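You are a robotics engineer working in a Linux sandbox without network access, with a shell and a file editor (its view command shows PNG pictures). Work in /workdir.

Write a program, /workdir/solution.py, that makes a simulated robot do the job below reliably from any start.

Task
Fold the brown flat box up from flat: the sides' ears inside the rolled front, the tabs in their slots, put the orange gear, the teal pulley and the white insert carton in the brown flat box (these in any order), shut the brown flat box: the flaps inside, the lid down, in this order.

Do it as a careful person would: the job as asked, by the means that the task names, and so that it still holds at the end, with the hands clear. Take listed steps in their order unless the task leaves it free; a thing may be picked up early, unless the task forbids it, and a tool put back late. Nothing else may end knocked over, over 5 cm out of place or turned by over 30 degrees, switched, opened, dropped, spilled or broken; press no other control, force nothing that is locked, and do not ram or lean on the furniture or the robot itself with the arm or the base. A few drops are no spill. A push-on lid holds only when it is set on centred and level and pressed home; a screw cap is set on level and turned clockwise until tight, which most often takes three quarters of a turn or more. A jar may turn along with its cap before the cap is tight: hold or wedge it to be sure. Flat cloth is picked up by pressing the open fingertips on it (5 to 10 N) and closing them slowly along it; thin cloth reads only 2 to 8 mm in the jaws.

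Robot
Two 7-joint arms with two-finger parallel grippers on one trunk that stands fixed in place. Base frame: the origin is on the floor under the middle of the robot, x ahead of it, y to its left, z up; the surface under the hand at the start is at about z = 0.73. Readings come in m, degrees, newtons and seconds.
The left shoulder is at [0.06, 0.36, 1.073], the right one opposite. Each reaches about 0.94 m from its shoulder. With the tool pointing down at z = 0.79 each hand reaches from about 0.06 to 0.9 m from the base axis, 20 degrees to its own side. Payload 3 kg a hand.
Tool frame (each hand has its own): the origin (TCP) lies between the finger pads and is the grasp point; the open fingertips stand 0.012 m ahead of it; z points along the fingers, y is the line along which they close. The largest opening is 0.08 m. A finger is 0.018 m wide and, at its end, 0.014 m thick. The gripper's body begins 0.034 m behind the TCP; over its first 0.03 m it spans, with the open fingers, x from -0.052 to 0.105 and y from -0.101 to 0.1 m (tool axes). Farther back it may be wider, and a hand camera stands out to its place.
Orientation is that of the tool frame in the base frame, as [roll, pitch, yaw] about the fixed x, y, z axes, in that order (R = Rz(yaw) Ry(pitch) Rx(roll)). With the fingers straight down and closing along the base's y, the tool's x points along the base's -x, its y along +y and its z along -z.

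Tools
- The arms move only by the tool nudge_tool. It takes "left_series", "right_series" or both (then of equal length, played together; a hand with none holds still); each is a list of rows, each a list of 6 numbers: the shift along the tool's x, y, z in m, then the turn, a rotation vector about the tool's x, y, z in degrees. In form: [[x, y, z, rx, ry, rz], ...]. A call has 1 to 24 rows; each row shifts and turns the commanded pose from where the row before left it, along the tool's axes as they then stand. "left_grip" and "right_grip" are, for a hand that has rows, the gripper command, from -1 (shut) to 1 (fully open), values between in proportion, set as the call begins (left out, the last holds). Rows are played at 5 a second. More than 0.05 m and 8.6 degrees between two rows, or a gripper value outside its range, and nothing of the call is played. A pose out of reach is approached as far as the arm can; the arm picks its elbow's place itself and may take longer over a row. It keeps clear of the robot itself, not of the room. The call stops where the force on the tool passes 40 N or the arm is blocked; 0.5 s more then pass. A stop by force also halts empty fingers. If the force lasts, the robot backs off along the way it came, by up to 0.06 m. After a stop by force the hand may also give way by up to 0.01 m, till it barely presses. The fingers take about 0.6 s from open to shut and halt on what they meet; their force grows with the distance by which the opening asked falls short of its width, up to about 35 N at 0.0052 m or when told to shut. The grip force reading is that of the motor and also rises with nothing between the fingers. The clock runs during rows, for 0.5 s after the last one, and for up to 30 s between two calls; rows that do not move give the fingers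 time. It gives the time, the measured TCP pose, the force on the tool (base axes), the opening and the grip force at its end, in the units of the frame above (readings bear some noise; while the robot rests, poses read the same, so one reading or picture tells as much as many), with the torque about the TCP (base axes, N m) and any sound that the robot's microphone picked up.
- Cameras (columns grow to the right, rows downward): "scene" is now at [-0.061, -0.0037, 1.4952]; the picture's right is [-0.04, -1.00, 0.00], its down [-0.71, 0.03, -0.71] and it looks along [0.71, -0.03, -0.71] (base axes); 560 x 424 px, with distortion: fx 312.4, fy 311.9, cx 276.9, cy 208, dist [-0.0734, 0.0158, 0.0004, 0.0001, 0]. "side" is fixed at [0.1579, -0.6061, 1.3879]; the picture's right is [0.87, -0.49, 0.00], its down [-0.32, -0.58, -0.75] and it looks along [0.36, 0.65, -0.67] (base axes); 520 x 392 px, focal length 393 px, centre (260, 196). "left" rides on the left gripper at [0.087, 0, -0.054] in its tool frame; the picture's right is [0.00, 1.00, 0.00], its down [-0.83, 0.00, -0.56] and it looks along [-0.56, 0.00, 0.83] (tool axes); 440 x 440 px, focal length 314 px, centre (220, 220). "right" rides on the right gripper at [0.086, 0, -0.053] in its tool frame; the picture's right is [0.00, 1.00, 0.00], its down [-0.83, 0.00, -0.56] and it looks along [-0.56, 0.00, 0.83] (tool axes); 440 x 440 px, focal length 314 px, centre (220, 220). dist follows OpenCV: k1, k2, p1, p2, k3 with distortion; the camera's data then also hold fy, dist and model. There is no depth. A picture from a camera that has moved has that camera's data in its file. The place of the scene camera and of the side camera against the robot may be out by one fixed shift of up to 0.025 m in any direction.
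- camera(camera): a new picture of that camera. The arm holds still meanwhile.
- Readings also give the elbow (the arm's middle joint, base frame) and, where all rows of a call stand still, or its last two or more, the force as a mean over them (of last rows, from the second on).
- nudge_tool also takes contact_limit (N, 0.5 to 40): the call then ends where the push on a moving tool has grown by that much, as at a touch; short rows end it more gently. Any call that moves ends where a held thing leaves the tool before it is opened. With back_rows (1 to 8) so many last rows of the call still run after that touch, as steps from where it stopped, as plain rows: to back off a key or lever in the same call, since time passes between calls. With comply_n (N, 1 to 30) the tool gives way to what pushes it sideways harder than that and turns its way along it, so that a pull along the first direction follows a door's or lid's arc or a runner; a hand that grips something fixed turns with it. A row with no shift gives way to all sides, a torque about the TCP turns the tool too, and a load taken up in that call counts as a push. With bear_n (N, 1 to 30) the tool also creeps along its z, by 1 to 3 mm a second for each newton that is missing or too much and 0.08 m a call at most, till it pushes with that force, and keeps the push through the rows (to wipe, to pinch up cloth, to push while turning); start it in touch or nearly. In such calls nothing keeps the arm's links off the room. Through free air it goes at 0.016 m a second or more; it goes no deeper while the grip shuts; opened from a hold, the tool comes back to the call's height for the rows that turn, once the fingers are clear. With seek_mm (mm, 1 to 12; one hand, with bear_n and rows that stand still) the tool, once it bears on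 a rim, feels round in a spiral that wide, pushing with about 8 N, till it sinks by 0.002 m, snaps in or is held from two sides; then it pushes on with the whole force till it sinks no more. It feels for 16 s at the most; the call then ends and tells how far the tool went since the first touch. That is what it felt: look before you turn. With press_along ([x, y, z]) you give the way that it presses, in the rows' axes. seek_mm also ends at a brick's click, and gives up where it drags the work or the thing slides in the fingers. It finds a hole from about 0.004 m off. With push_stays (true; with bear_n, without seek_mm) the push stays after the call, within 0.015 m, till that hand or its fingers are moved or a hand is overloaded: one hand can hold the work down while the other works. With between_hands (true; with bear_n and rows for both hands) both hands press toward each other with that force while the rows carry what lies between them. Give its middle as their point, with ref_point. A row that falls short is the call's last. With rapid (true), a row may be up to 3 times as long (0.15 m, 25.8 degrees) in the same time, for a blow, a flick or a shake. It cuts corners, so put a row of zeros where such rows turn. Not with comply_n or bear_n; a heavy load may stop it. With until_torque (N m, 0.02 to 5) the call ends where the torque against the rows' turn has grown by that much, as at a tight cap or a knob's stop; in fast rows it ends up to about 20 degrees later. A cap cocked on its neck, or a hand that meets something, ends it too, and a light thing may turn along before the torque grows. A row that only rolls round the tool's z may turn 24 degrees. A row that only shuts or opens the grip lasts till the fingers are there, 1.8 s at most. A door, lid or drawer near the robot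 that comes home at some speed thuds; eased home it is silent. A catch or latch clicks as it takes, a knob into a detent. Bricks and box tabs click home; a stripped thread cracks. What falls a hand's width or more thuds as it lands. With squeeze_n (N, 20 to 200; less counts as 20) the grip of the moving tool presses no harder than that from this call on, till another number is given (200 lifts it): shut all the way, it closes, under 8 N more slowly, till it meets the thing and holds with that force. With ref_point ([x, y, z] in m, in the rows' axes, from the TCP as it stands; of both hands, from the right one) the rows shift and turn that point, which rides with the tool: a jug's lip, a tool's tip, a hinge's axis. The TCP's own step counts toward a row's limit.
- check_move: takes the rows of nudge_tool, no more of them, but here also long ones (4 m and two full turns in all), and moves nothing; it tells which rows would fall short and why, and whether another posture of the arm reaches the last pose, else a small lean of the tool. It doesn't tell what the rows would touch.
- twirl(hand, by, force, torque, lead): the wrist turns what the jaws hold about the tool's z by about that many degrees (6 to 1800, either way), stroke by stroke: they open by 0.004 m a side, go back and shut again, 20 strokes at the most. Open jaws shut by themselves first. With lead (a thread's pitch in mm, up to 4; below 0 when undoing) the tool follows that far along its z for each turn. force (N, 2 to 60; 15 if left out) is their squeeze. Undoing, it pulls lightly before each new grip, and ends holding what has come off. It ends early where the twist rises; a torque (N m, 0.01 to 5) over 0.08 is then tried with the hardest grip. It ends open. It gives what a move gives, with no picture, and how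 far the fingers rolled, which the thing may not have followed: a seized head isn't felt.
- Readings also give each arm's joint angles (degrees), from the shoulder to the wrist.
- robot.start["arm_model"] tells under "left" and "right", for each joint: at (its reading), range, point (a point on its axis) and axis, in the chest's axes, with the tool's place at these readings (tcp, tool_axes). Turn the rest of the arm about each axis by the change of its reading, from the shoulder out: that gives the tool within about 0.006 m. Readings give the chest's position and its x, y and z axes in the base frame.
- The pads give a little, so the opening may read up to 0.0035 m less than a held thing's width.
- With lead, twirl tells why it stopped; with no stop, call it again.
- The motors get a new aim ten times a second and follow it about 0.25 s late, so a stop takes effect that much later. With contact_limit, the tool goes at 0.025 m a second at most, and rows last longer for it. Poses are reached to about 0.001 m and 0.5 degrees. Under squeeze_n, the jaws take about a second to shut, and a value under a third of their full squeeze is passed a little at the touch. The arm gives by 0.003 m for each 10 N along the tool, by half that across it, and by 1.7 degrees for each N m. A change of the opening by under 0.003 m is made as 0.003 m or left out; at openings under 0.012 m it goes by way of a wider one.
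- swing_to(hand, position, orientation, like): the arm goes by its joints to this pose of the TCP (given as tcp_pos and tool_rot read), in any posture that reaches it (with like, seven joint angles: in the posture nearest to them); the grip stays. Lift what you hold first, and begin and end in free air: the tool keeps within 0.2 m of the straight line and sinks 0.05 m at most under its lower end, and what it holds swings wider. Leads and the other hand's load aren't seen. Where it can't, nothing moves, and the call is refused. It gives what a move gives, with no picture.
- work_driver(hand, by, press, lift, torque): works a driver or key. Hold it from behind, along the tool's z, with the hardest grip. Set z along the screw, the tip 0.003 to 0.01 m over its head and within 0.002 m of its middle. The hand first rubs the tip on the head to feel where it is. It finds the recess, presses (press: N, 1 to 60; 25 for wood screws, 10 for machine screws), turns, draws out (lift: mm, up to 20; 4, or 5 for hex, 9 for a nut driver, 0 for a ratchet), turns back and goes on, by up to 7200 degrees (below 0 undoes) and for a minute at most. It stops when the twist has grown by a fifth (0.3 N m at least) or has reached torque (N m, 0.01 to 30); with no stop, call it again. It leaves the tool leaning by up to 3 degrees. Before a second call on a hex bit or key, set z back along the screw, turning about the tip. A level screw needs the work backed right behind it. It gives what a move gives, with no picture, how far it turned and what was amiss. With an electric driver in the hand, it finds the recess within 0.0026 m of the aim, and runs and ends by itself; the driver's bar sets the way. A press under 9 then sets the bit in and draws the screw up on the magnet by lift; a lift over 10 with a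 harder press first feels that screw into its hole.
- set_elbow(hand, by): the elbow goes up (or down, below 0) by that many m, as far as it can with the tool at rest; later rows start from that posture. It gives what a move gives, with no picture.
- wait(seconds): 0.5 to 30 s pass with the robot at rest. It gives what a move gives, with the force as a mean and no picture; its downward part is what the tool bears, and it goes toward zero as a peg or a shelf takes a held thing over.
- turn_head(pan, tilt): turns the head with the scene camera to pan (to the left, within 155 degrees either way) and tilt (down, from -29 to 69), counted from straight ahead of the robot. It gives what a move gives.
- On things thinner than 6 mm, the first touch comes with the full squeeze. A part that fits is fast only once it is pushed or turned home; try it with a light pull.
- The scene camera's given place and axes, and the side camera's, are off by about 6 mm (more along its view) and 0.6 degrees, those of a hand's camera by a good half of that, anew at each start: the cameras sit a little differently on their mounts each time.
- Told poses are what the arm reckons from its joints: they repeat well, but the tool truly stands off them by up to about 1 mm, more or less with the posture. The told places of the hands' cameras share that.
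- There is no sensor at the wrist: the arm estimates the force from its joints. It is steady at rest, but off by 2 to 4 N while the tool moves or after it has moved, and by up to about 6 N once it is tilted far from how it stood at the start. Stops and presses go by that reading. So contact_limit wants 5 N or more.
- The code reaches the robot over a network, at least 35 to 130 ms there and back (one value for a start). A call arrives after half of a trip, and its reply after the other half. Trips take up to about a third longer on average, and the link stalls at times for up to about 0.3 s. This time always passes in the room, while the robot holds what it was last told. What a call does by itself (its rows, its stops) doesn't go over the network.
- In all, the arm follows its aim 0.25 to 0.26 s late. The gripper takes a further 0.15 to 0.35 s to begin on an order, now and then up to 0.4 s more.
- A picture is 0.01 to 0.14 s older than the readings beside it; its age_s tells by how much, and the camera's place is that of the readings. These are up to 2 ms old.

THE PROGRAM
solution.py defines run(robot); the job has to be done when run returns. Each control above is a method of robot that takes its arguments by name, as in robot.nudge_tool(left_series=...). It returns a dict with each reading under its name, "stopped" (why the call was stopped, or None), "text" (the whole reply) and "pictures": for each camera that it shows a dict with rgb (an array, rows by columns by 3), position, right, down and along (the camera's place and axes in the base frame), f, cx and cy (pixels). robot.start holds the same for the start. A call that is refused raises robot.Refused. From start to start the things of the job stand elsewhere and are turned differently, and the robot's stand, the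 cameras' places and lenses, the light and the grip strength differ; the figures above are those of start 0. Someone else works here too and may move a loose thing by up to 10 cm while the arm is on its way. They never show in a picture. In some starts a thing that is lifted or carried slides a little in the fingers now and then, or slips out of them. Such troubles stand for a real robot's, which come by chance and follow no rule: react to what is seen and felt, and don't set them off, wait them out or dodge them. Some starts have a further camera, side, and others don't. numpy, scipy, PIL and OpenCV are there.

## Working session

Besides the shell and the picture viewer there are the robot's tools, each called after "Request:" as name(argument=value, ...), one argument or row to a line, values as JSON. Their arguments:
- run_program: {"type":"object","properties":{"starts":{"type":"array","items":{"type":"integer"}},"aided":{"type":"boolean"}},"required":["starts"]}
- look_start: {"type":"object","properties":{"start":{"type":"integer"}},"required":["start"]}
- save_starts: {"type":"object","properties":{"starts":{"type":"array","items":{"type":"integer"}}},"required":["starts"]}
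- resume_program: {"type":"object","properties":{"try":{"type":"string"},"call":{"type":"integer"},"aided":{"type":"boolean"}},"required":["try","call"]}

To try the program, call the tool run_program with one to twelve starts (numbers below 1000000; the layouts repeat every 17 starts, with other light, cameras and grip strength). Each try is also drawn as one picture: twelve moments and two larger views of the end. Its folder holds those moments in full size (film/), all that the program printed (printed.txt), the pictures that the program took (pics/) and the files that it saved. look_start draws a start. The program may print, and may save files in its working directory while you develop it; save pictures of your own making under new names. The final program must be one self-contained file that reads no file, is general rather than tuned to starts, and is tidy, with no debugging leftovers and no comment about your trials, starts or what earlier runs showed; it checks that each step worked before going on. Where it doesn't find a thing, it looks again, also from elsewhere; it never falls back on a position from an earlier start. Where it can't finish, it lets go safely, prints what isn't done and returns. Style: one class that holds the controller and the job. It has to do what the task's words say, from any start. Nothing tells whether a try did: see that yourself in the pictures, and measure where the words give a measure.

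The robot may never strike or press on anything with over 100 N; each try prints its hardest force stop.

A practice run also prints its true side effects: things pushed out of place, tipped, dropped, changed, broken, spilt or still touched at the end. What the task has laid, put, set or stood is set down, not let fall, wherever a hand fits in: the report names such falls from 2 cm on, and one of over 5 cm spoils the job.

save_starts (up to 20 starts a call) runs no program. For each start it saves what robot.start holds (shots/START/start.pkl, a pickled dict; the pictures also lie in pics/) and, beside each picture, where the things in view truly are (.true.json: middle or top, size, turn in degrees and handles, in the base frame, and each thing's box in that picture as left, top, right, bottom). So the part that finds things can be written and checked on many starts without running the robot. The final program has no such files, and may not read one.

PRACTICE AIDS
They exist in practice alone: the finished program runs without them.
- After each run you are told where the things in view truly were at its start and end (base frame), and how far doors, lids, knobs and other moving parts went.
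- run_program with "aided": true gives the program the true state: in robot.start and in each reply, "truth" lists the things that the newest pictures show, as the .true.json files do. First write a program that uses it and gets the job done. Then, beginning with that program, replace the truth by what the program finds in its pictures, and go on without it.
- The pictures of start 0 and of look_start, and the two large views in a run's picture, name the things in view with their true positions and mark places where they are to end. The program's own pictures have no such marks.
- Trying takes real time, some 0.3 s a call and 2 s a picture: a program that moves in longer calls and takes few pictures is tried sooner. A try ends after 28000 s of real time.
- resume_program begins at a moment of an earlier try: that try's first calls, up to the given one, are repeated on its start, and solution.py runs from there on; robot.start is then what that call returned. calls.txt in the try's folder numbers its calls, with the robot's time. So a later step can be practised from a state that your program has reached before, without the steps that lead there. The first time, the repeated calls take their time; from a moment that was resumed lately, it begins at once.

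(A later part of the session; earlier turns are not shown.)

```bash
cd /workdir && ls && wc -l src/*.py
```

```text
bak
dev
pics
runs
shots
solution.py
src
start0
v
  119 src/a_head.py
  201 src/b_arms.py
  213 src/c_sight.py
   36 src/d_things.py
   94 src/e_look.py
  290 src/f_fold.py
  123 src/g_pack.py
  130 src/h_shut.py
   70 src/z_job.py
 1276 total
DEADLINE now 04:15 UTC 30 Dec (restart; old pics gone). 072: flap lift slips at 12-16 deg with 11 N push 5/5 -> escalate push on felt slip
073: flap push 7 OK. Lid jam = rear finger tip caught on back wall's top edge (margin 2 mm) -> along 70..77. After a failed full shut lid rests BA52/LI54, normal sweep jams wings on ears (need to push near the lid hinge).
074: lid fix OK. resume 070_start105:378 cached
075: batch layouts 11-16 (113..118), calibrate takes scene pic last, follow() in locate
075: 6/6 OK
```

```bash
cd /workdir && cat src/a_head.py src/b_arms.py
```

```text
"""Fold a flat mailer box, pack three things into it and shut it.

Lengths are in mm, angles in degrees.  The box frame has its origin on the
table under the middle of the base: u runs to the far side wall, v to the front
(the robot's left), and the lid lies towards -v.  A hand pose is
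(x, y, z, yaw, lean x, lean y): the tool points down, is turned by yaw, and its
upper end is then leant towards the given direction.
"""
import contextlib
import itertools
from functools import partial

import cv2
import numpy as np
from scipy.optimize import least_squares
from scipy.spatial.transform import Rotation

LEFT, RIGHT = 'left', 'right'
OTHER = {LEFT: RIGHT, RIGHT: LEFT}
SIGN = {LEFT: 1, RIGHT: -1}
TIP = 12.4          # fingertips ahead of the TCP
FLANK = 8.8         # half the width of a finger
FINGER = 14.2       # thickness of a finger
CARD = 3.0
HALF = 86.5         # middle of the base to its creases
GEAR, PULLEY, CARTON = 'orange gear', 'teal pulley', 'white insert carton'
RADIUS = {GEAR: 23.5, PULLEY: 21.0, CARTON: 31.0}
ELBOW_OUT = (-78, 33, 82, 119, -38, 62, 22)      # joint angles of either arm, reaching ahead with its elbow out
BERTH = {GEAR: (-33, -28), PULLEY: (33, -28), CARTON: (0, 27)}


def sin(angle):
    return np.sin(np.radians(angle))


def cos(angle):
    return np.cos(np.radians(angle))


def turn(vector):
    """Matrix of a rotation vector given in degrees."""
    return cv2.Rodrigues(np.radians(np.asarray(vector, float)))[0]


def flat_turn(angle):
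    return np.array([[cos(angle), -sin(angle)], [sin(angle), cos(angle)]])


def tool_axes(pose):
    return turn([-pose[5], pose[4], 0]) @ turn([0, 0, pose[3]]) @ np.diag([-1., 1., -1.])


def die_line():
    """Panels of the blank: parent, point on the crease, way out from it, outline, printed disc."""
    def mirrored(*half):
        return [(s * u, v) for u, v in half for s in (1, -1)]

    panels = {
        'base': (None, (0, 0), (0, 0), mirrored((HALF, HALF), (HALF, -HALF)), None),
        'front': ('base', (0, HALF), (0, 1), mirrored((87.5, HALF), (88, 138.5)), (0, 112)),
        'rim': ('front', (0, 137.7), (0, 1), mirrored((84, 137.7), (84, 144.1)), None),
        'inner wall': ('rim', (0, 144.1), (0, 1), mirrored((84, 144.1), (81, 193.5)), (0, 170.4)),
        'back': ('base', (0, -HALF), (0, -1), mirrored((87, -HALF), (87, -138.5)), (0, -112.2)),
        'lid': ('back', (0, -137.8), (0, -1), mirrored((83.3, -137.8), (83.3, -301.3)), None),
        'flap': ('lid', (0, -300.8), (0, -1), mirrored((77.7, -300.8), (65.8, -343.7)), (0, -322.1))}
    side = [(HALF, 83.2), (137.5, 83.2), (137.5, -83.2), (HALF, -83.2)]
    ear = [(89.4, 83.2), (135.8, 83.2), (135.8, 123.2), (125.5, 143), (89.4, 143)]
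    tab = [(30, 193.5), (32, 196.6), (63, 196.6), (65, 193.5)]
    wing = [(82, -144.3), (91, -146), (100, -151.6), (108, -161), (115, -171.8), (125.5, -192.3),
            (125.5, -277.7), (82, -294.5)]
    for name, s in (('near', -1), ('far', 1)):
        panels[name + ' side'] = ('base', (s * HALF, 0), (s, 0), np.multiply(side, (s, 1)), (s * 111.9, 0))
        panels[name + ' tab'] = ('inner wall', (0, 193.5), (0, 1), np.multiply(tab, (s, 1)), None)
        panels[name + ' wing'] = ('lid', (s * 82, 0), (s, 0), np.multiply(wing, (s, 1)), (s * 103.5, -219.3))
        for end, t in (('front', 1), ('back', -1)):
            panels[f'{name} {end} ear'] = (name + ' side', (0, t * 83.2), (0, t), np.multiply(ear, (s, t)),
                                           (s * 112.7, t * 113))
    return panels


PANELS = die_line()

# What a stage needs of the box's place: hand places within reach (hand, u, v, lean), and strips
# (half width, from v, to v) that the box covers and that the fingers use.
STAGES = {
    'tray': {'reach': [(LEFT, 0, 22, 30), (LEFT, 87, 123, 0), (LEFT, 66, 49, 0), (LEFT, 0, 60, 0),
                       (RIGHT, 106, 20, 0), (RIGHT, 106, -40, -15)],
             'covers': [(138, -143, 143), (84, 0, 197), (126, -345, -143)],
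             'uses': [(165, -55, 35), (12, 0, 226)]},
    'lid': {'reach': [(LEFT, 35, -30, 0), (LEFT, 0, -185, 22), (LEFT, 0, -155, 18), (RIGHT, 95, -215, -15)],
            'covers': [(90, -143, 90), (126, -345, -143)],
            'uses': [(100, -90, 110), (150, -255, -200)]}}


class BoxPacker:
    """Controller for both arms, the models of what they see, and the job."""

    def __init__(self, robot):
        self.robot = robot
        self.reply = robot.start
        self.arm_model = robot.start.get('arm_model')
        self.table = 730.0
        self.edge = 0.0                     # x of the table's near edge
        self.box = np.zeros(3)              # x, y, yaw
        self.angle = dict.fromkeys(PANELS, 0.0)
        self.loose = set()                  # folded panels whose angles are followed in the pictures
        self.stage = 'tray'
        self.things = {}                    # x, y, yaw of the things that still lie on the table
        self.packed = {}                    # u, v of the things in the box
        self.sure_table = np.zeros(2)       # range of y that is known to be table
        self.clicks = 0
        self.mount = {camera: np.zeros(6) for camera in (LEFT, RIGHT, 'scene')}
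        self.grey = {camera: np.zeros(3, np.float32) for camera in self.mount}
        self.aim = {hand: np.zeros(6) for hand in OTHER}
        self.held = None                    # hand and place by which the box is held down
        self.rest_force = np.zeros(3)
        for hand in OTHER:
            self.aim[hand] = self.measured(hand)

    # ------------------------------------------------------------------ arms

    def call(self, control, **arguments):
        self.reply = getattr(self.robot, control)(**arguments)
        self.clicks += str(self.reply.get('heard', '')).count('click')

    def measured(self, hand):
        axes = Rotation.from_euler('xyz', self.reply[hand + '_tool_rot'], degrees=True).as_matrix()
        up = -axes[:, 2]
        lean = np.degrees(up[:2] / np.sinc(np.arccos(min(up[2], 1.0)) / np.pi))
        upright = turn([-lean[1], lean[0], 0]).T @ axes
        yaw = np.degrees(np.arctan2(-upright[1, 0], -upright[0, 0]))
        yaw += 360 * round((self.aim[hand][3] - yaw) / 360)
        return np.r_[1000 * np.array(self.reply[hand + '_tcp_pos']), yaw, lean]

    def opening(self, hand):
        return 1000 * self.reply[hand + '_grip_width']

    def force(self, hand):
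        """Force on the tool in box axes."""
        return turn([0, 0, -self.box[2]]) @ self.reply[hand + '_wrist_force']

    def tool_pose(self, point, yaw, lean=(0, 0), offset=(0, 0)):
        """Pose that puts the fingertips' middle, moved by offset within their plane, at a point of the base frame."""
        pose = np.r_[point, yaw, lean].astype(float)
        pose[:3] -= turn([-pose[5], pose[4], 0]) @ [offset[0], offset[1], -TIP]
        return pose

    def on_box(self, u, v, z, yaw, lean=(0, 0), offset=(0, 0), box=None):
        """As tool_pose, with everything given in the box frame."""
        box = self.box if box is None else box
        axes = flat_turn(box[2])
        return self.tool_pose(np.r_[box[:2] + axes @ (u, v), self.table + z], yaw + box[2], axes @ lean, axes @ offset)

    def tip(self, hand, offset=(0, 0)):
        """Where the fingertips (moved by offset) are, in the box frame."""
        pose, axes = self.measured(hand), flat_turn(self.box[2])
        point = pose[:3] + turn([-pose[5], pose[4], 0]) @ np.r_[axes @ offset, -TIP]
        return np.r_[axes.T @ (point[:2] - self.box[:2]), point[2] - self.table]

    @staticmethod
    def slack(hand, pose):
        """By how much the arm could stretch beyond a pose (or each of many)."""
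        tilt = np.radians(np.linalg.norm(pose[..., 4:], axis=-1, keepdims=True))
        up = np.concatenate([np.radians(pose[..., 4:]) * np.sinc(tilt / np.pi), np.cos(tilt)], -1)
        span = np.array([60, 360 * SIGN[hand], 1073]) - pose[..., :3] - 207 * up
        along = (span * up).sum(-1)
        return 719 - np.hypot(along, np.sqrt((span * span).sum(-1) - along ** 2) - 88)

    def play(self, paths, **options):
        """Send equally long lists of poses, one row each.  False if a contact limit ended the move."""
        for first in range(0, len(next(iter(paths.values()))), 24):
            series = {}
            for hand, path in paths.items():
                rows = series[hand + '_series'] = []
                for pose in path[first:first + 24]:
                    back = tool_axes(self.aim[hand]).T
                    twist = Rotation.from_matrix(back @ tool_axes(pose)).as_rotvec(degrees=True)
                    rows.append(np.r_[back @ (pose[:3] - self.aim[hand][:3]) / 1000, twist].tolist())
                    self.aim[hand] = pose
            self.call('nudge_tool', **series, **options)
            if self.stopped():
                return False
        return True

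    def stopped(self):
        """True after a stop that was asked for; any other stop is an error.  Both arms then rest where they are."""
        why = self.reply['stopped'] or next((key for key in self.reply if 'out of reach' in key), None)
        if why:
            self.aim, self.held = {hand: self.measured(hand) for hand in OTHER}, None
            if 'as was asked' not in why:
                raise RuntimeError(why)
        return bool(why)

    def swing(self, hand, pose, like):
        """Go to a pose by the joints, in the posture nearest to the given one.  False if the arm cannot."""
        orientation = Rotation.from_matrix(tool_axes(pose)).as_euler('xyz', degrees=True)
        try:
            self.call('swing_to', hand=hand, position=(pose[:3] / 1000).tolist(), orientation=orientation.tolist(),
                      like=[float(angle) for angle in like])
        except self.robot.Refused:
            return False
        self.aim[hand] = self.measured(hand)
        return not self.stopped()

    def swivel(self, hand, angles):
        """How far the elbow is swung out about the line from shoulder to wrist, and the joint motion that swings it."""
        model, axes, origin, points, ways = self.arm_model[hand], np.eye(3), np.zeros(3), [], []
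        for point, way, change in zip(np.array(model['point']), np.array(model['axis']), angles - model['at']):
            points.append(axes @ point + origin)
            ways.append(axes @ way)
            twist = turn(way * change)
            origin, axes = origin + axes @ (point - twist @ point), axes @ twist
        line, elbow = points[4] - points[1], points[3] - points[1]
        side = np.cross((0, 0, 1), line)
        up = np.cross(line, side) / np.linalg.norm(line)
        motion = np.linalg.svd(np.c_[np.cross(points, ways), ways].T)[2][-1]
        return np.degrees(np.arctan2(SIGN[hand] * elbow @ side, elbow @ up)), motion

    def spread_elbow(self, hand):
        """Swing the elbow out in small steps, which keeps the two forearms apart."""
        low, high = np.array(self.arm_model[hand]['range']).T
        for _ in range(5):
            angles = np.array(self.reply[hand + '_joint angles'])
            swivel, motion = self.swivel(hand, angles)
            gain = self.swivel(hand, angles + motion)[0] - swivel
            like = angles + motion * np.clip((36 - swivel) / gain, -25, 25)
            if (swivel > 26 or angles[1] < 5 or min(*(like - low), *(high - like)) < 8
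                    or not self.swing(hand, self.aim[hand], like)):
                break

    def move(self, hand, *poses, step=40.0, gap=None, free=False, **options):
        """Go through the poses.  After a free move the aim is set to where the hand truly is."""
        path, last = [], self.aim[hand]
        for pose in poses:
            change = pose - last
            count = max(np.linalg.norm(change[:3]) / step, (abs(change[3]) + np.linalg.norm(change[4:])) / 8, 1)
            path += list(np.linspace(last, pose, int(np.ceil(count)) + 1)[1:])
            last = pose
        if gap is not None:
            options = {hand + '_grip': float(np.clip(gap / 40 - 1, -1, 1)), 'squeeze_n': 200, **options}
        arrived = self.play({hand: path}, **options)
        if free:
            self.aim[hand] = self.measured(hand)
        return arrived

    def insist(self, hand, pose, **options):
        """Move on to a pose even when card that only brushes both fingers is reported as dropped."""
        held, other = self.held, self.aim[OTHER[hand]]
        for repeat in range(8):
            try:
                if repeat and held:
                    self.move(OTHER[hand], other, step=4)
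                    self.held = held
                return self.move(hand, pose, **options)
            except RuntimeError as stop:
                if 'left the tool' not in str(stop):
                    raise
        raise RuntimeError('the fingers keep losing the card')

    def move_both(self, left, right, rows):
        self.play({hand: np.linspace(self.aim[hand], pose, rows + 1)[1:]
                   for hand, pose in ((LEFT, left), (RIGHT, right))})

    def jaws(self, hand, gap, **options):
        self.insist(hand, self.aim[hand], gap=gap, **options)

    def raised(self, pose, height):
        return np.r_[pose[:2], max(pose[2], self.table + height + TIP), pose[3:]]

    def rise(self, hand, height=80):
        """Back out along the fingers."""
        if self.held and self.held[0] == hand:
            self.held = None
        way = self.table + height + TIP - self.aim[hand][2]
        if way > 2:
            axis = tool_axes(self.aim[hand])[:, 2]
            self.move(hand, self.aim[hand] + np.r_[way * axis / min(axis[2], -0.8), 0, 0, 0], free=True)

    def reach(self, hand, pose, gap=None, height=80):
        """Go up, across and down to a pose in free air."""
        self.rise(hand, height)
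        self.move(hand, self.raised(pose, height), gap=gap, free=True)
        self.spread_elbow(hand)
        if gap is not None and abs(self.opening(hand) - gap) > 4:
            self.jaws(hand, gap)
        if pose[2] < self.table + height + TIP:
            self.move(hand, pose, free=True)

    def park(self, hand):
        """Take a hand out of the way, and unwind its arm if the elbow is not on the outer side."""
        place = np.array([470, 400 if hand == LEFT else -500, self.table + 260, 0, 0, 0])
        self.reach(hand, place)
        heading, pitch = self.reply[hand + '_joint angles'][:2]
        if heading > 0 or pitch < 0:
            self.swing(hand, np.array([620, 400 * SIGN[hand], self.table + 270, 0, 0, 0]), ELBOW_OUT)
            self.reach(hand, place)

    def hold(self, hand, u, v, lean, gap=80, across=True):
        """Press the box onto the table with both fingertips, the hand leaning to its own side."""
        def pose(z):
            return self.on_box(u, v, CARD + FLANK * sin(lean) + z, -90 * SIGN[hand] * across, (0, SIGN[hand] * lean))

        if self.held != (hand, u, v):
            self.reach(hand, pose(5), gap)
            self.rest_force = self.force(hand)
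            self.move(hand, pose(-3), step=4)
            self.press(hand)
            self.held = (hand, u, v)

    def press(self, hand, sideways=(0, 0), down=26):
        """Move the aim of a hand in contact until it bears the given force."""
        for _ in range(4):
            force = self.force(hand) - self.rest_force
            missing = np.r_[sideways, min(down, force[2] + 18)] - force
            if np.abs(missing).max() < 2.5:
                break
            self.move(hand, self.aim[hand] - np.r_[0.37 * turn([0, 0, self.box[2]]) @ missing, 0, 0, 0], step=3)
        if (self.force(hand) - self.rest_force)[2] < down / 2:
            raise RuntimeError('the holding hand finds nothing to press on')
```

```bash
cd /workdir && cat src/c_sight.py src/d_things.py src/e_look.py
```

```text
    # ---------------------------------------------------------------- seeing

    def picture(self, camera):
        """A new picture with its camera's data, how card-like each pixel is, and which pixels the robot hides."""
        shot = self.robot.camera(camera=camera)['pictures'][camera]
        return self.prepare(camera, shot)

    def prepare(self, camera, shot):
        view = dict(shot, camera=camera, position=1000 * np.array(shot['position']),
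                    axes=Rotation.from_matrix(np.array([shot['right'], shot['down'], shot['along']]).T).as_matrix())
        colour = np.log(cv2.GaussianBlur(np.asarray(shot['rgb'], np.float32), (0, 0), 0.7) + 8)
        clear = view['clear'] = np.ones(colour.shape[:2], np.uint8)
        if camera != 'scene':
            clear[300:] = 0
        blocks = [block for hand in OTHER if hand != camera for block in self.arm_blocks(hand)]
        blocks += [self.table_points((self.edge - 200, self.edge + 8), (y, y + 100)).reshape(-1, 3)
                   for y in range(-900, 500, 100)]
        eye, axes = self.camera_pose(view)
        for corners in blocks:
            points = np.linspace(corners[:, None], corners, 12).reshape(-1, 3)
            ahead = points[(points - eye) @ axes[:, 2] > 10]
            if len(ahead):
                self.fill(clear, self.project(view, ahead), 0)
        tint = np.dstack([colour[..., 0] - colour[..., 2], colour[..., 0] - colour[..., 1], colour.mean(-1)])
        top = self.project(view, self.table_points(range(400, 951, 6), range(-600, 251, 6)))
        bare = self.sample(tint, top)[self.sample(clear & ~self.render(view), top) > 0]
        if len(bare) > 100:
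            self.grey[camera] = np.median(bare[bare[:, 0] < np.percentile(bare[:, 0], 25) + 0.1], 0)
        view['tint'] = tint - self.grey[camera]
        view['light'] = view['tint'][..., 2].copy()
        shadow = np.interp(view['light'], (-2, -1.4, -1, -0.7), (1.04, 0.34, 0.08, 0))     # lit by the card alone
        view['brown'] = view['tint'][..., 0] - shadow.astype(np.float32)
        view['card'] = np.clip((view['brown'] - 0.06) / 0.2, 0, 1)
        view['evidence'] = (2 * view['card'] - 1) * clear
        return view

    def table_points(self, xs, ys, height=0):
        return np.stack(np.meshgrid(xs, ys, self.table + height, indexing='ij'), -1)[:, :, 0]

    def find_table_edge(self, view):
        """The near edge is where the wooden rim gives way to the grey top."""
        xs = np.arange(280, 600, 2)
        tint = self.sample(view['tint'][..., 0], self.project(view, self.table_points(xs, range(-450, 101, 5))))
        self.edge = xs[3 + np.median(tint[:-6] - tint[6:], 1).argmax()]

    def arm_blocks(self, hand):
        """Corners of convex blocks that cover the fingers, the hand and the forearm."""
        def block(*ranges):
            return np.array(list(itertools.product(*ranges)), float)

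        pose, spread = self.measured(hand), self.opening(hand) / 2 + 18
        fingers = np.r_[block((-12, 12), (-spread, spread), (15,)), block((-15, 15), (-spread - 12, spread + 12), (-34,))]
        local = [fingers, block((-34, 34), (-104, 104), (-32, -110)), block((-55, 110), (-35, 35), (-40, -110)),
                 block((-55, 55), (-55, 55), (-100, -270))]
        blocks = [pose[:3] + corners @ tool_axes(pose).T for corners in local]
        ends = np.array([pose[:3] - 207 * tool_axes(pose)[:, 2], 1000 * np.array(self.reply[hand + '_elbow'])])
        return blocks + [(ends[:, None] + block((-60, 60), (-60, 60), (-60, 60))).reshape(-1, 3)]

    def camera_pose(self, view):
        mount = self.mount[view['camera']]
        return view['position'] + view['axes'] @ mount[:3], view['axes'] @ turn(mount[3:])

    def project(self, view, points):
        position, axes = self.camera_pose(view)
        local = (points - position) @ axes
        depth = np.maximum(local[..., 2], 10)
        x, y = local[..., 0] / depth, local[..., 1] / depth
        if 'dist' in view:
            k1, k2, p1, p2, k3 = view['dist']
            r = np.minimum(x * x + y * y, 2.0)
            gain = 1 + r * (k1 + r * (k2 + r * k3))
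            x, y = x * gain + 2 * p1 * x * y + p2 * (r + 2 * x * x), y * gain + 2 * p2 * x * y + p1 * (r + 2 * y * y)
        return np.stack([view['cx'] + view['f'] * x, view['cy'] + view.get('fy', view['f']) * y], -1) - 0.5

    @staticmethod
    def fill(image, pixels, value):
        cv2.fillConvexPoly(image, cv2.convexHull(np.round(8 * pixels).astype(np.int32)), value, shift=3)

    @staticmethod
    def sample(image, pixels):
        pixels = pixels.astype(np.float32)
        return cv2.remap(image, pixels[..., 0], pixels[..., 1], cv2.INTER_LINEAR)

    def shapes(self):
        """The box as it is believed to stand: (panel, corners, is card) for each panel and each disc facing up."""
        frames = {None: (turn([0, 0, self.box[2]]), np.r_[self.box[:2], self.table])}
        ring = 12.05 * np.c_[cos(np.arange(0, 360, 22.5)), sin(np.arange(0, 360, 22.5))]
        shapes = []
        for name, (parent, crease, out, outline, disc) in PANELS.items():
            axes, origin = frames[parent]
            pivot = np.r_[crease, CARD / 2]
            folded = axes @ turn([out[1] * self.angle[name], -out[0] * self.angle[name], 0])
            origin = origin + axes @ pivot - folded @ pivot
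            frames[name] = folded, origin
            face = origin + np.asarray(outline) @ folded[:, :2].T
            shapes.append((name, np.concatenate([face, face + CARD * folded[:, 2]]), True))
            if disc:
                shapes.append((name, origin + (disc + ring) @ folded[:, :2].T + CARD * folded[:, 2], False))
        return shapes

    def render(self, view):
        """Mask of the pixels where card is expected."""
        mask = np.zeros_like(view['clear'])
        eye = self.camera_pose(view)[0]
        shapes = self.shapes()
        level = {name: corners[:, 2].mean() for name, corners, card in shapes if card}
        for name, corners, card in sorted(shapes, key=lambda shape: level[shape[0]]):
            normal = np.cross(corners[4] - corners[0], corners[7] - corners[4])
            if card or (normal[2] > 0.7 * np.linalg.norm(normal) and normal @ (eye - corners[0]) > 0):
                self.fill(mask, self.project(view, corners), int(card))
        return mask

    def agreement(self, view):
        mask = self.render(view)
        return cv2.mean(view['evidence'], mask)[0] * cv2.countNonZero(mask)

    def best_box(self, view, candidates):
        def merit(box):
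            self.box = box
            return self.agreement(view)

        self.box = max((np.array(box, float) for box in candidates), key=merit)

    def climb(self, view, size):
        """Shift and turn the model in ever smaller steps while it covers the card better."""
        steps = np.r_[np.zeros((1, 3)), np.diag([1, 1, 0.3]), -np.diag([1, 1, 0.3]), [[0, 1, 0.3], [0, -1, -0.3]],
                      [[1, 0, 0.3], [-1, 0, -0.3], [1, 0, -0.3], [-1, 0, 0.3]]]
        while size > 1.5:
            before = self.box
            self.best_box(view, before + size * steps)
            if np.array_equal(before, self.box):
                size /= 2

    def best_angles(self, view, panels):
        """Try all angles of the given panels, favouring those near the expected ones."""
        def merit(angles):
            self.angle.update(zip(panels, map(float, angles)))
            return self.agreement(view) - 0.5 * np.abs(angles - expected).sum()

        expected = np.array([self.angle[panel] for panel in panels])
        merit(max(itertools.product(range(0, 125, 4), repeat=len(panels)), key=merit))
        self.loose.update(panels)

    def find_edges(self, view, span):
        """Match points on the model's outline with the nearest card edge in the picture.

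        Gives for each point its two corners, its place between them, the outward normal, the pixel of the
        edge, and whether an edge was found.
        """
        shapes = self.shapes()
        corners = np.concatenate([shape[1] for shape in shapes])
        pixels = self.project(view, corners)
        marks, first = [], 0
        for _, shape, card in shapes:
            hull = first + cv2.convexHull(pixels[first:first + len(shape)].astype(np.float32), None, not card, False)
            for a, b in zip(hull.ravel(), np.roll(hull.ravel(), -1)):
                count = min(int(np.linalg.norm(pixels[b] - pixels[a]) / 7 + 0.65), 80)
                marks += [(a, b, (k + 0.5) / count, card) for k in range(count)]
            first += len(shape)
        a, b, share, outline = (np.array(column) for column in zip(*marks))
        point = self.project(view, corners[a] + share[:, None] * (corners[b] - corners[a]))
        normal = (pixels[b] - pixels[a]) @ [[0, -1], [1, 0]]
        normal /= np.linalg.norm(normal, axis=1, keepdims=True)

        def across(image, offsets):
            return self.sample(image, point[:, None] + normal[:, None] * np.array(offsets)[:, None])

        visible = ((across(self.render(view), (-2.5, 0, 2.0, 3.5))[:, [0, 2, 3]] == (1, 0, 0)).all(1)
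                   & across(view['clear'], (-5, 5)).all(1))
        offsets = np.arange(-span - 2, span + 2.1, 0.5)
        dark = 2 * across(view['light'], offsets)
        coarse = np.where(outline[:, None], across(view['card'], offsets), dark)
        fine = np.where(outline[:, None], across(view['brown'], offsets), np.exp(dark / 2))
        drop = np.minimum(coarse[:, :-8] - coarse[:, 8:], 1.2)
        best = (drop - 0.3 * np.abs(offsets[4:-4]) / span).argmax(1)
        slope = np.take_along_axis(np.maximum(-np.diff(fine), 0), best[:, None] + np.arange(8), 1) ** 2 + 1e-9
        shift = offsets[best] + slope @ np.arange(0.25, 4, 0.5) / slope.sum(1)
        found = drop[np.arange(len(best)), best] > 0.4
        return [column[visible] for column in (a, b, share, normal, point + shift[:, None] * normal, found)]

    def fit(self, views, cameras=()):
        """Refine the box's place, its folded angles and the mounts of the named cameras.

        Gives for each view the share of the expected outline that was seen where the model has it.
        """
        loose = sorted(self.loose)
        start = np.concatenate([self.box, [self.angle[name] for name in loose]] + [np.zeros(6) for _ in cameras])
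        spread = np.concatenate([[10, 10, 4], np.full(len(loose), 2.0)]
                                + [np.repeat([15, 0.6] if camera == 'scene' else [4, 0.4], 3) for camera in cameras])

        def errors(values, matches):
            self.box = values[:3].copy()
            self.angle.update(zip(loose, values[3:]))
            self.mount.update(zip(cameras, values[3 + len(loose):].reshape(-1, 6).copy()))
            corners = np.concatenate([shape[1] for shape in self.shapes()])
            return [np.where(found, ((self.project(view, corners[a] + share[:, None] * (corners[b] - corners[a]))
                                      - edge) * normal).sum(1), 9)
                    for view, (a, b, share, normal, edge, found) in zip(views, matches)]

        values = np.concatenate([start[:3 + len(loose)]] + [self.mount[camera] for camera in cameras])
        for span in (12, 8, 4, 3) if cameras else (7, 3):
            matches = [self.find_edges(view, span) for view in views]
            values = least_squares(lambda x: np.concatenate(errors(x, matches) + [(x - start) / spread]), values,
                                   x_scale=spread, loss='cauchy', f_scale=span / 4, max_nfev=12, ftol=1e-4).x
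            misses = errors(values, matches)
        return [(np.abs(miss) < 1.6).sum() / max(len(miss), 40) for miss in misses]

    def search(self, view):
        """Find the box anywhere in front of the robot."""
        self.best_box(view, itertools.product(range(450, 801, 50), range(-350, 151, 50), range(-60, 61, 20)))
        self.climb(view, 32)
        return self.fit([view])[0]

    def spot(self, view, name, middle=(650, -130), span=(290, 540), labelled=True):
        """Best match for one of the three things in a picture: its x, y, yaw and how well it stands out."""
        red_blue, red_green = view['tint'][..., 0], view['tint'][..., 1]
        green_blue = red_blue - red_green
        blue = np.clip(np.minimum(0.5 * red_green - green_blue - 0.03, -red_green), 0, 0.15)
        if name == GEAR:
            feature = np.clip(np.minimum(red_green - 0.25 * green_blue - 0.1, 3 * green_blue), 0, 0.4)
        elif name == PULLEY:
            feature = np.clip(-red_green - np.abs(green_blue) - 0.03, 0, 0.7)
        else:
            feature = 0.5 * view['light'] - np.clip(np.abs(red_blue) - 0.05, 0, 0.25) + 5 * blue
        yaw, turns = 0.0, range(0, 180, 12)
        for grid in (3.0, 1.0):
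            xs, ys = (np.arange(c - s, c + s, grid) for c, s in zip(middle, span))
            pixels = self.project(view, self.table_points(xs, ys, {GEAR: 11, PULLEY: 15, CARTON: 20}[name]))
            seen = self.sample(view['clear'], pixels).astype(np.float32)
            maps = [self.sample(image, pixels) * seen for image in (feature, blue)]
            across = np.moveaxis(np.mgrid[-39:39.1:grid, -39:39.1:grid], 0, -1)
            best = (-1.0,)
            for yaw in turns if name == CARTON else (0,):
                outside = ((np.abs(across @ flat_turn(yaw)) - (25, 18)).max(-1) if name == CARTON
                           else np.linalg.norm(across, axis=-1) - RADIUS[name])
                inner = np.clip(0.5 - outside / grid, 0, 1)
                ring = np.clip(0.5 - (outside - 7) / grid, 0, 1) - inner
                share, total, rim_share, rim_total = (
                    cv2.filter2D(image, -1, kernel / kernel.sum(), borderType=cv2.BORDER_CONSTANT)
                    for kernel in (inner, ring) for image in (seen, maps[0]))
                contrast = total / (share + 1e-6) - rim_total / (rim_share + 1e-6)
                if name == CARTON and labelled:
                    contrast = np.minimum(contrast, 14 * cv2.filter2D(maps[1], -1, inner / inner.sum()) + 0.2 * contrast)
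                contrast[(share < 0.9) | (rim_share < 0.6)] = -1
                i, j = np.unravel_index(contrast.argmax(), contrast.shape)
                best = max(best, (float(contrast[i, j]), xs[i], ys[j], yaw))
            middle, span, turns = best[1:3], (50, 50), best[3] + np.arange(-10, 11, 2)
        return np.array(best[1:]), best[0]

    def peer(self, hand, point, yaw, height, slant=24):
        """Take a picture with a hand camera that sees a point of the table so far off the vertical."""
        ahead = np.array([cos(yaw), sin(yaw)])
        place = point + ahead * (87 - (height + 66) * sin(slant) / cos(slant))
        pose = self.tool_pose(np.r_[place, self.table + height], yaw)
        inward = np.r_[np.array([60, 360 * SIGN[hand]]) - place, 0, 0, 0, 0]
        while self.slack(hand, pose) < 20:
            pose += 0.01 * inward
        self.reach(hand, pose)
        self.call('wait', seconds=0.5)
        return self.picture(hand)

    def peer_at_box(self, hand, u, v, yaw, height):
        return self.peer(hand, self.box[:2] + flat_turn(self.box[2]) @ (u, v), yaw + self.box[2], height)

    def look(self, hand, u, v, yaw, height=160, unsure=()):
        self.follow(self.peer_at_box(hand, u, v, yaw, height), unsure)

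    def follow(self, view, unsure=()):
        """Renew the box's place from a hand camera's view, and seek the angles of the panels just worked on."""
        before, angles, fits = self.box, self.angle, []
        for sizes in ((0,), (8, 4)):
            self.box, self.angle = before, dict(angles)
            for size in sizes:
                self.best_angles(view, unsure)
                self.climb(view, size)
            fits.append((self.fit([view])[0], self.box, self.angle))
            if fits[-1][0] > 0.8:
                break
        seen, self.box, self.angle = max(fits, key=lambda fit: fit[0])
        if seen < 0.55 or self.held and np.linalg.norm((self.box - before) * (1, 1, 2)) > 20:
            self.box, self.angle = before, angles
            raise RuntimeError('the box is not seen where it should be')

    def find_box(self):
        """Find the box with the head camera, both hands out of the way."""
        for hand in OTHER:
            self.park(hand)
        if not self.edge:
            self.find_table_edge(self.picture('scene'))
        for _ in range(2):
            view = self.picture('scene')
            if self.search(view) > 0.45:
                return view
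            self.call('turn_head', pan=-10, tilt=50)
        raise RuntimeError('the box is not found')

    def feel_table(self):
        """Touch the base to learn the height of the table."""
        self.reach(RIGHT, self.on_box(0, 0, 25, 90), gap=0)
        if self.move(RIGHT, self.on_box(0, 0, -20, 90), step=2, contact_limit=6):
            raise RuntimeError('the table is not felt')
        self.table += self.tip(RIGHT)[2] - CARD
        self.rise(RIGHT)

    def calibrate(self):
        """Learn how the cameras sit on their mounts from several views of the flat blank."""
        self.find_box()
        self.feel_table()
        views = []
        for hand, places in ((RIGHT, ((60, -70, 150), (-110, 10, 260), (-270, 100, 120))),
                             (LEFT, ((-60, 70, 150), (0, -10, 260), (140, -100, 120)))):
            for v, yaw, height in places:
                views.append(self.peer_at_box(hand, 0, v, yaw - self.box[2], height))
                self.climb(views[-1], 16)
            self.park(hand)
        self.fit(views, (LEFT, RIGHT))
        box, scene = self.box, self.find_box()
        self.mount['scene'][:3] += scene['axes'].T @ np.r_[box[:2] - self.box[:2], 0]
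        self.box = box
        seen = self.fit(views + [scene], (LEFT, RIGHT, 'scene'))
        self.find_table_edge(scene)
        self.sure_table = self.box[1] + np.array([-300, 190]) * cos(self.box[2])
        return sorted(seen[:-1])[1] > 0.7

    def find_things(self, names):
        """Look for the named things from above: first where they should be, then all over the table."""
        missing = set(names)
        places = [(LEFT, 640, self.sure_table[1] + 40), (LEFT, 740, 150), (LEFT, 540, 230), (LEFT, 540, -30),
                  (RIGHT, 780, -150), (RIGHT, 560, -250), (RIGHT, 700, -480)]
        for hand, x, y in places:
            if not missing:
                break
            if self.measured(OTHER[hand])[1] * SIGN[hand] > -390:
                self.park(OTHER[hand])
            view = self.peer(hand, np.array([x, y]), 0, 330, 28)
            for name in sorted(missing):
                place, contrast = self.spot(view, name)
                if contrast > 0.115:
                    self.things[name] = place
                    self.sure_table[1] = max(self.sure_table[1], place[1] + 20)
                    missing.remove(name)
        return not missing
```

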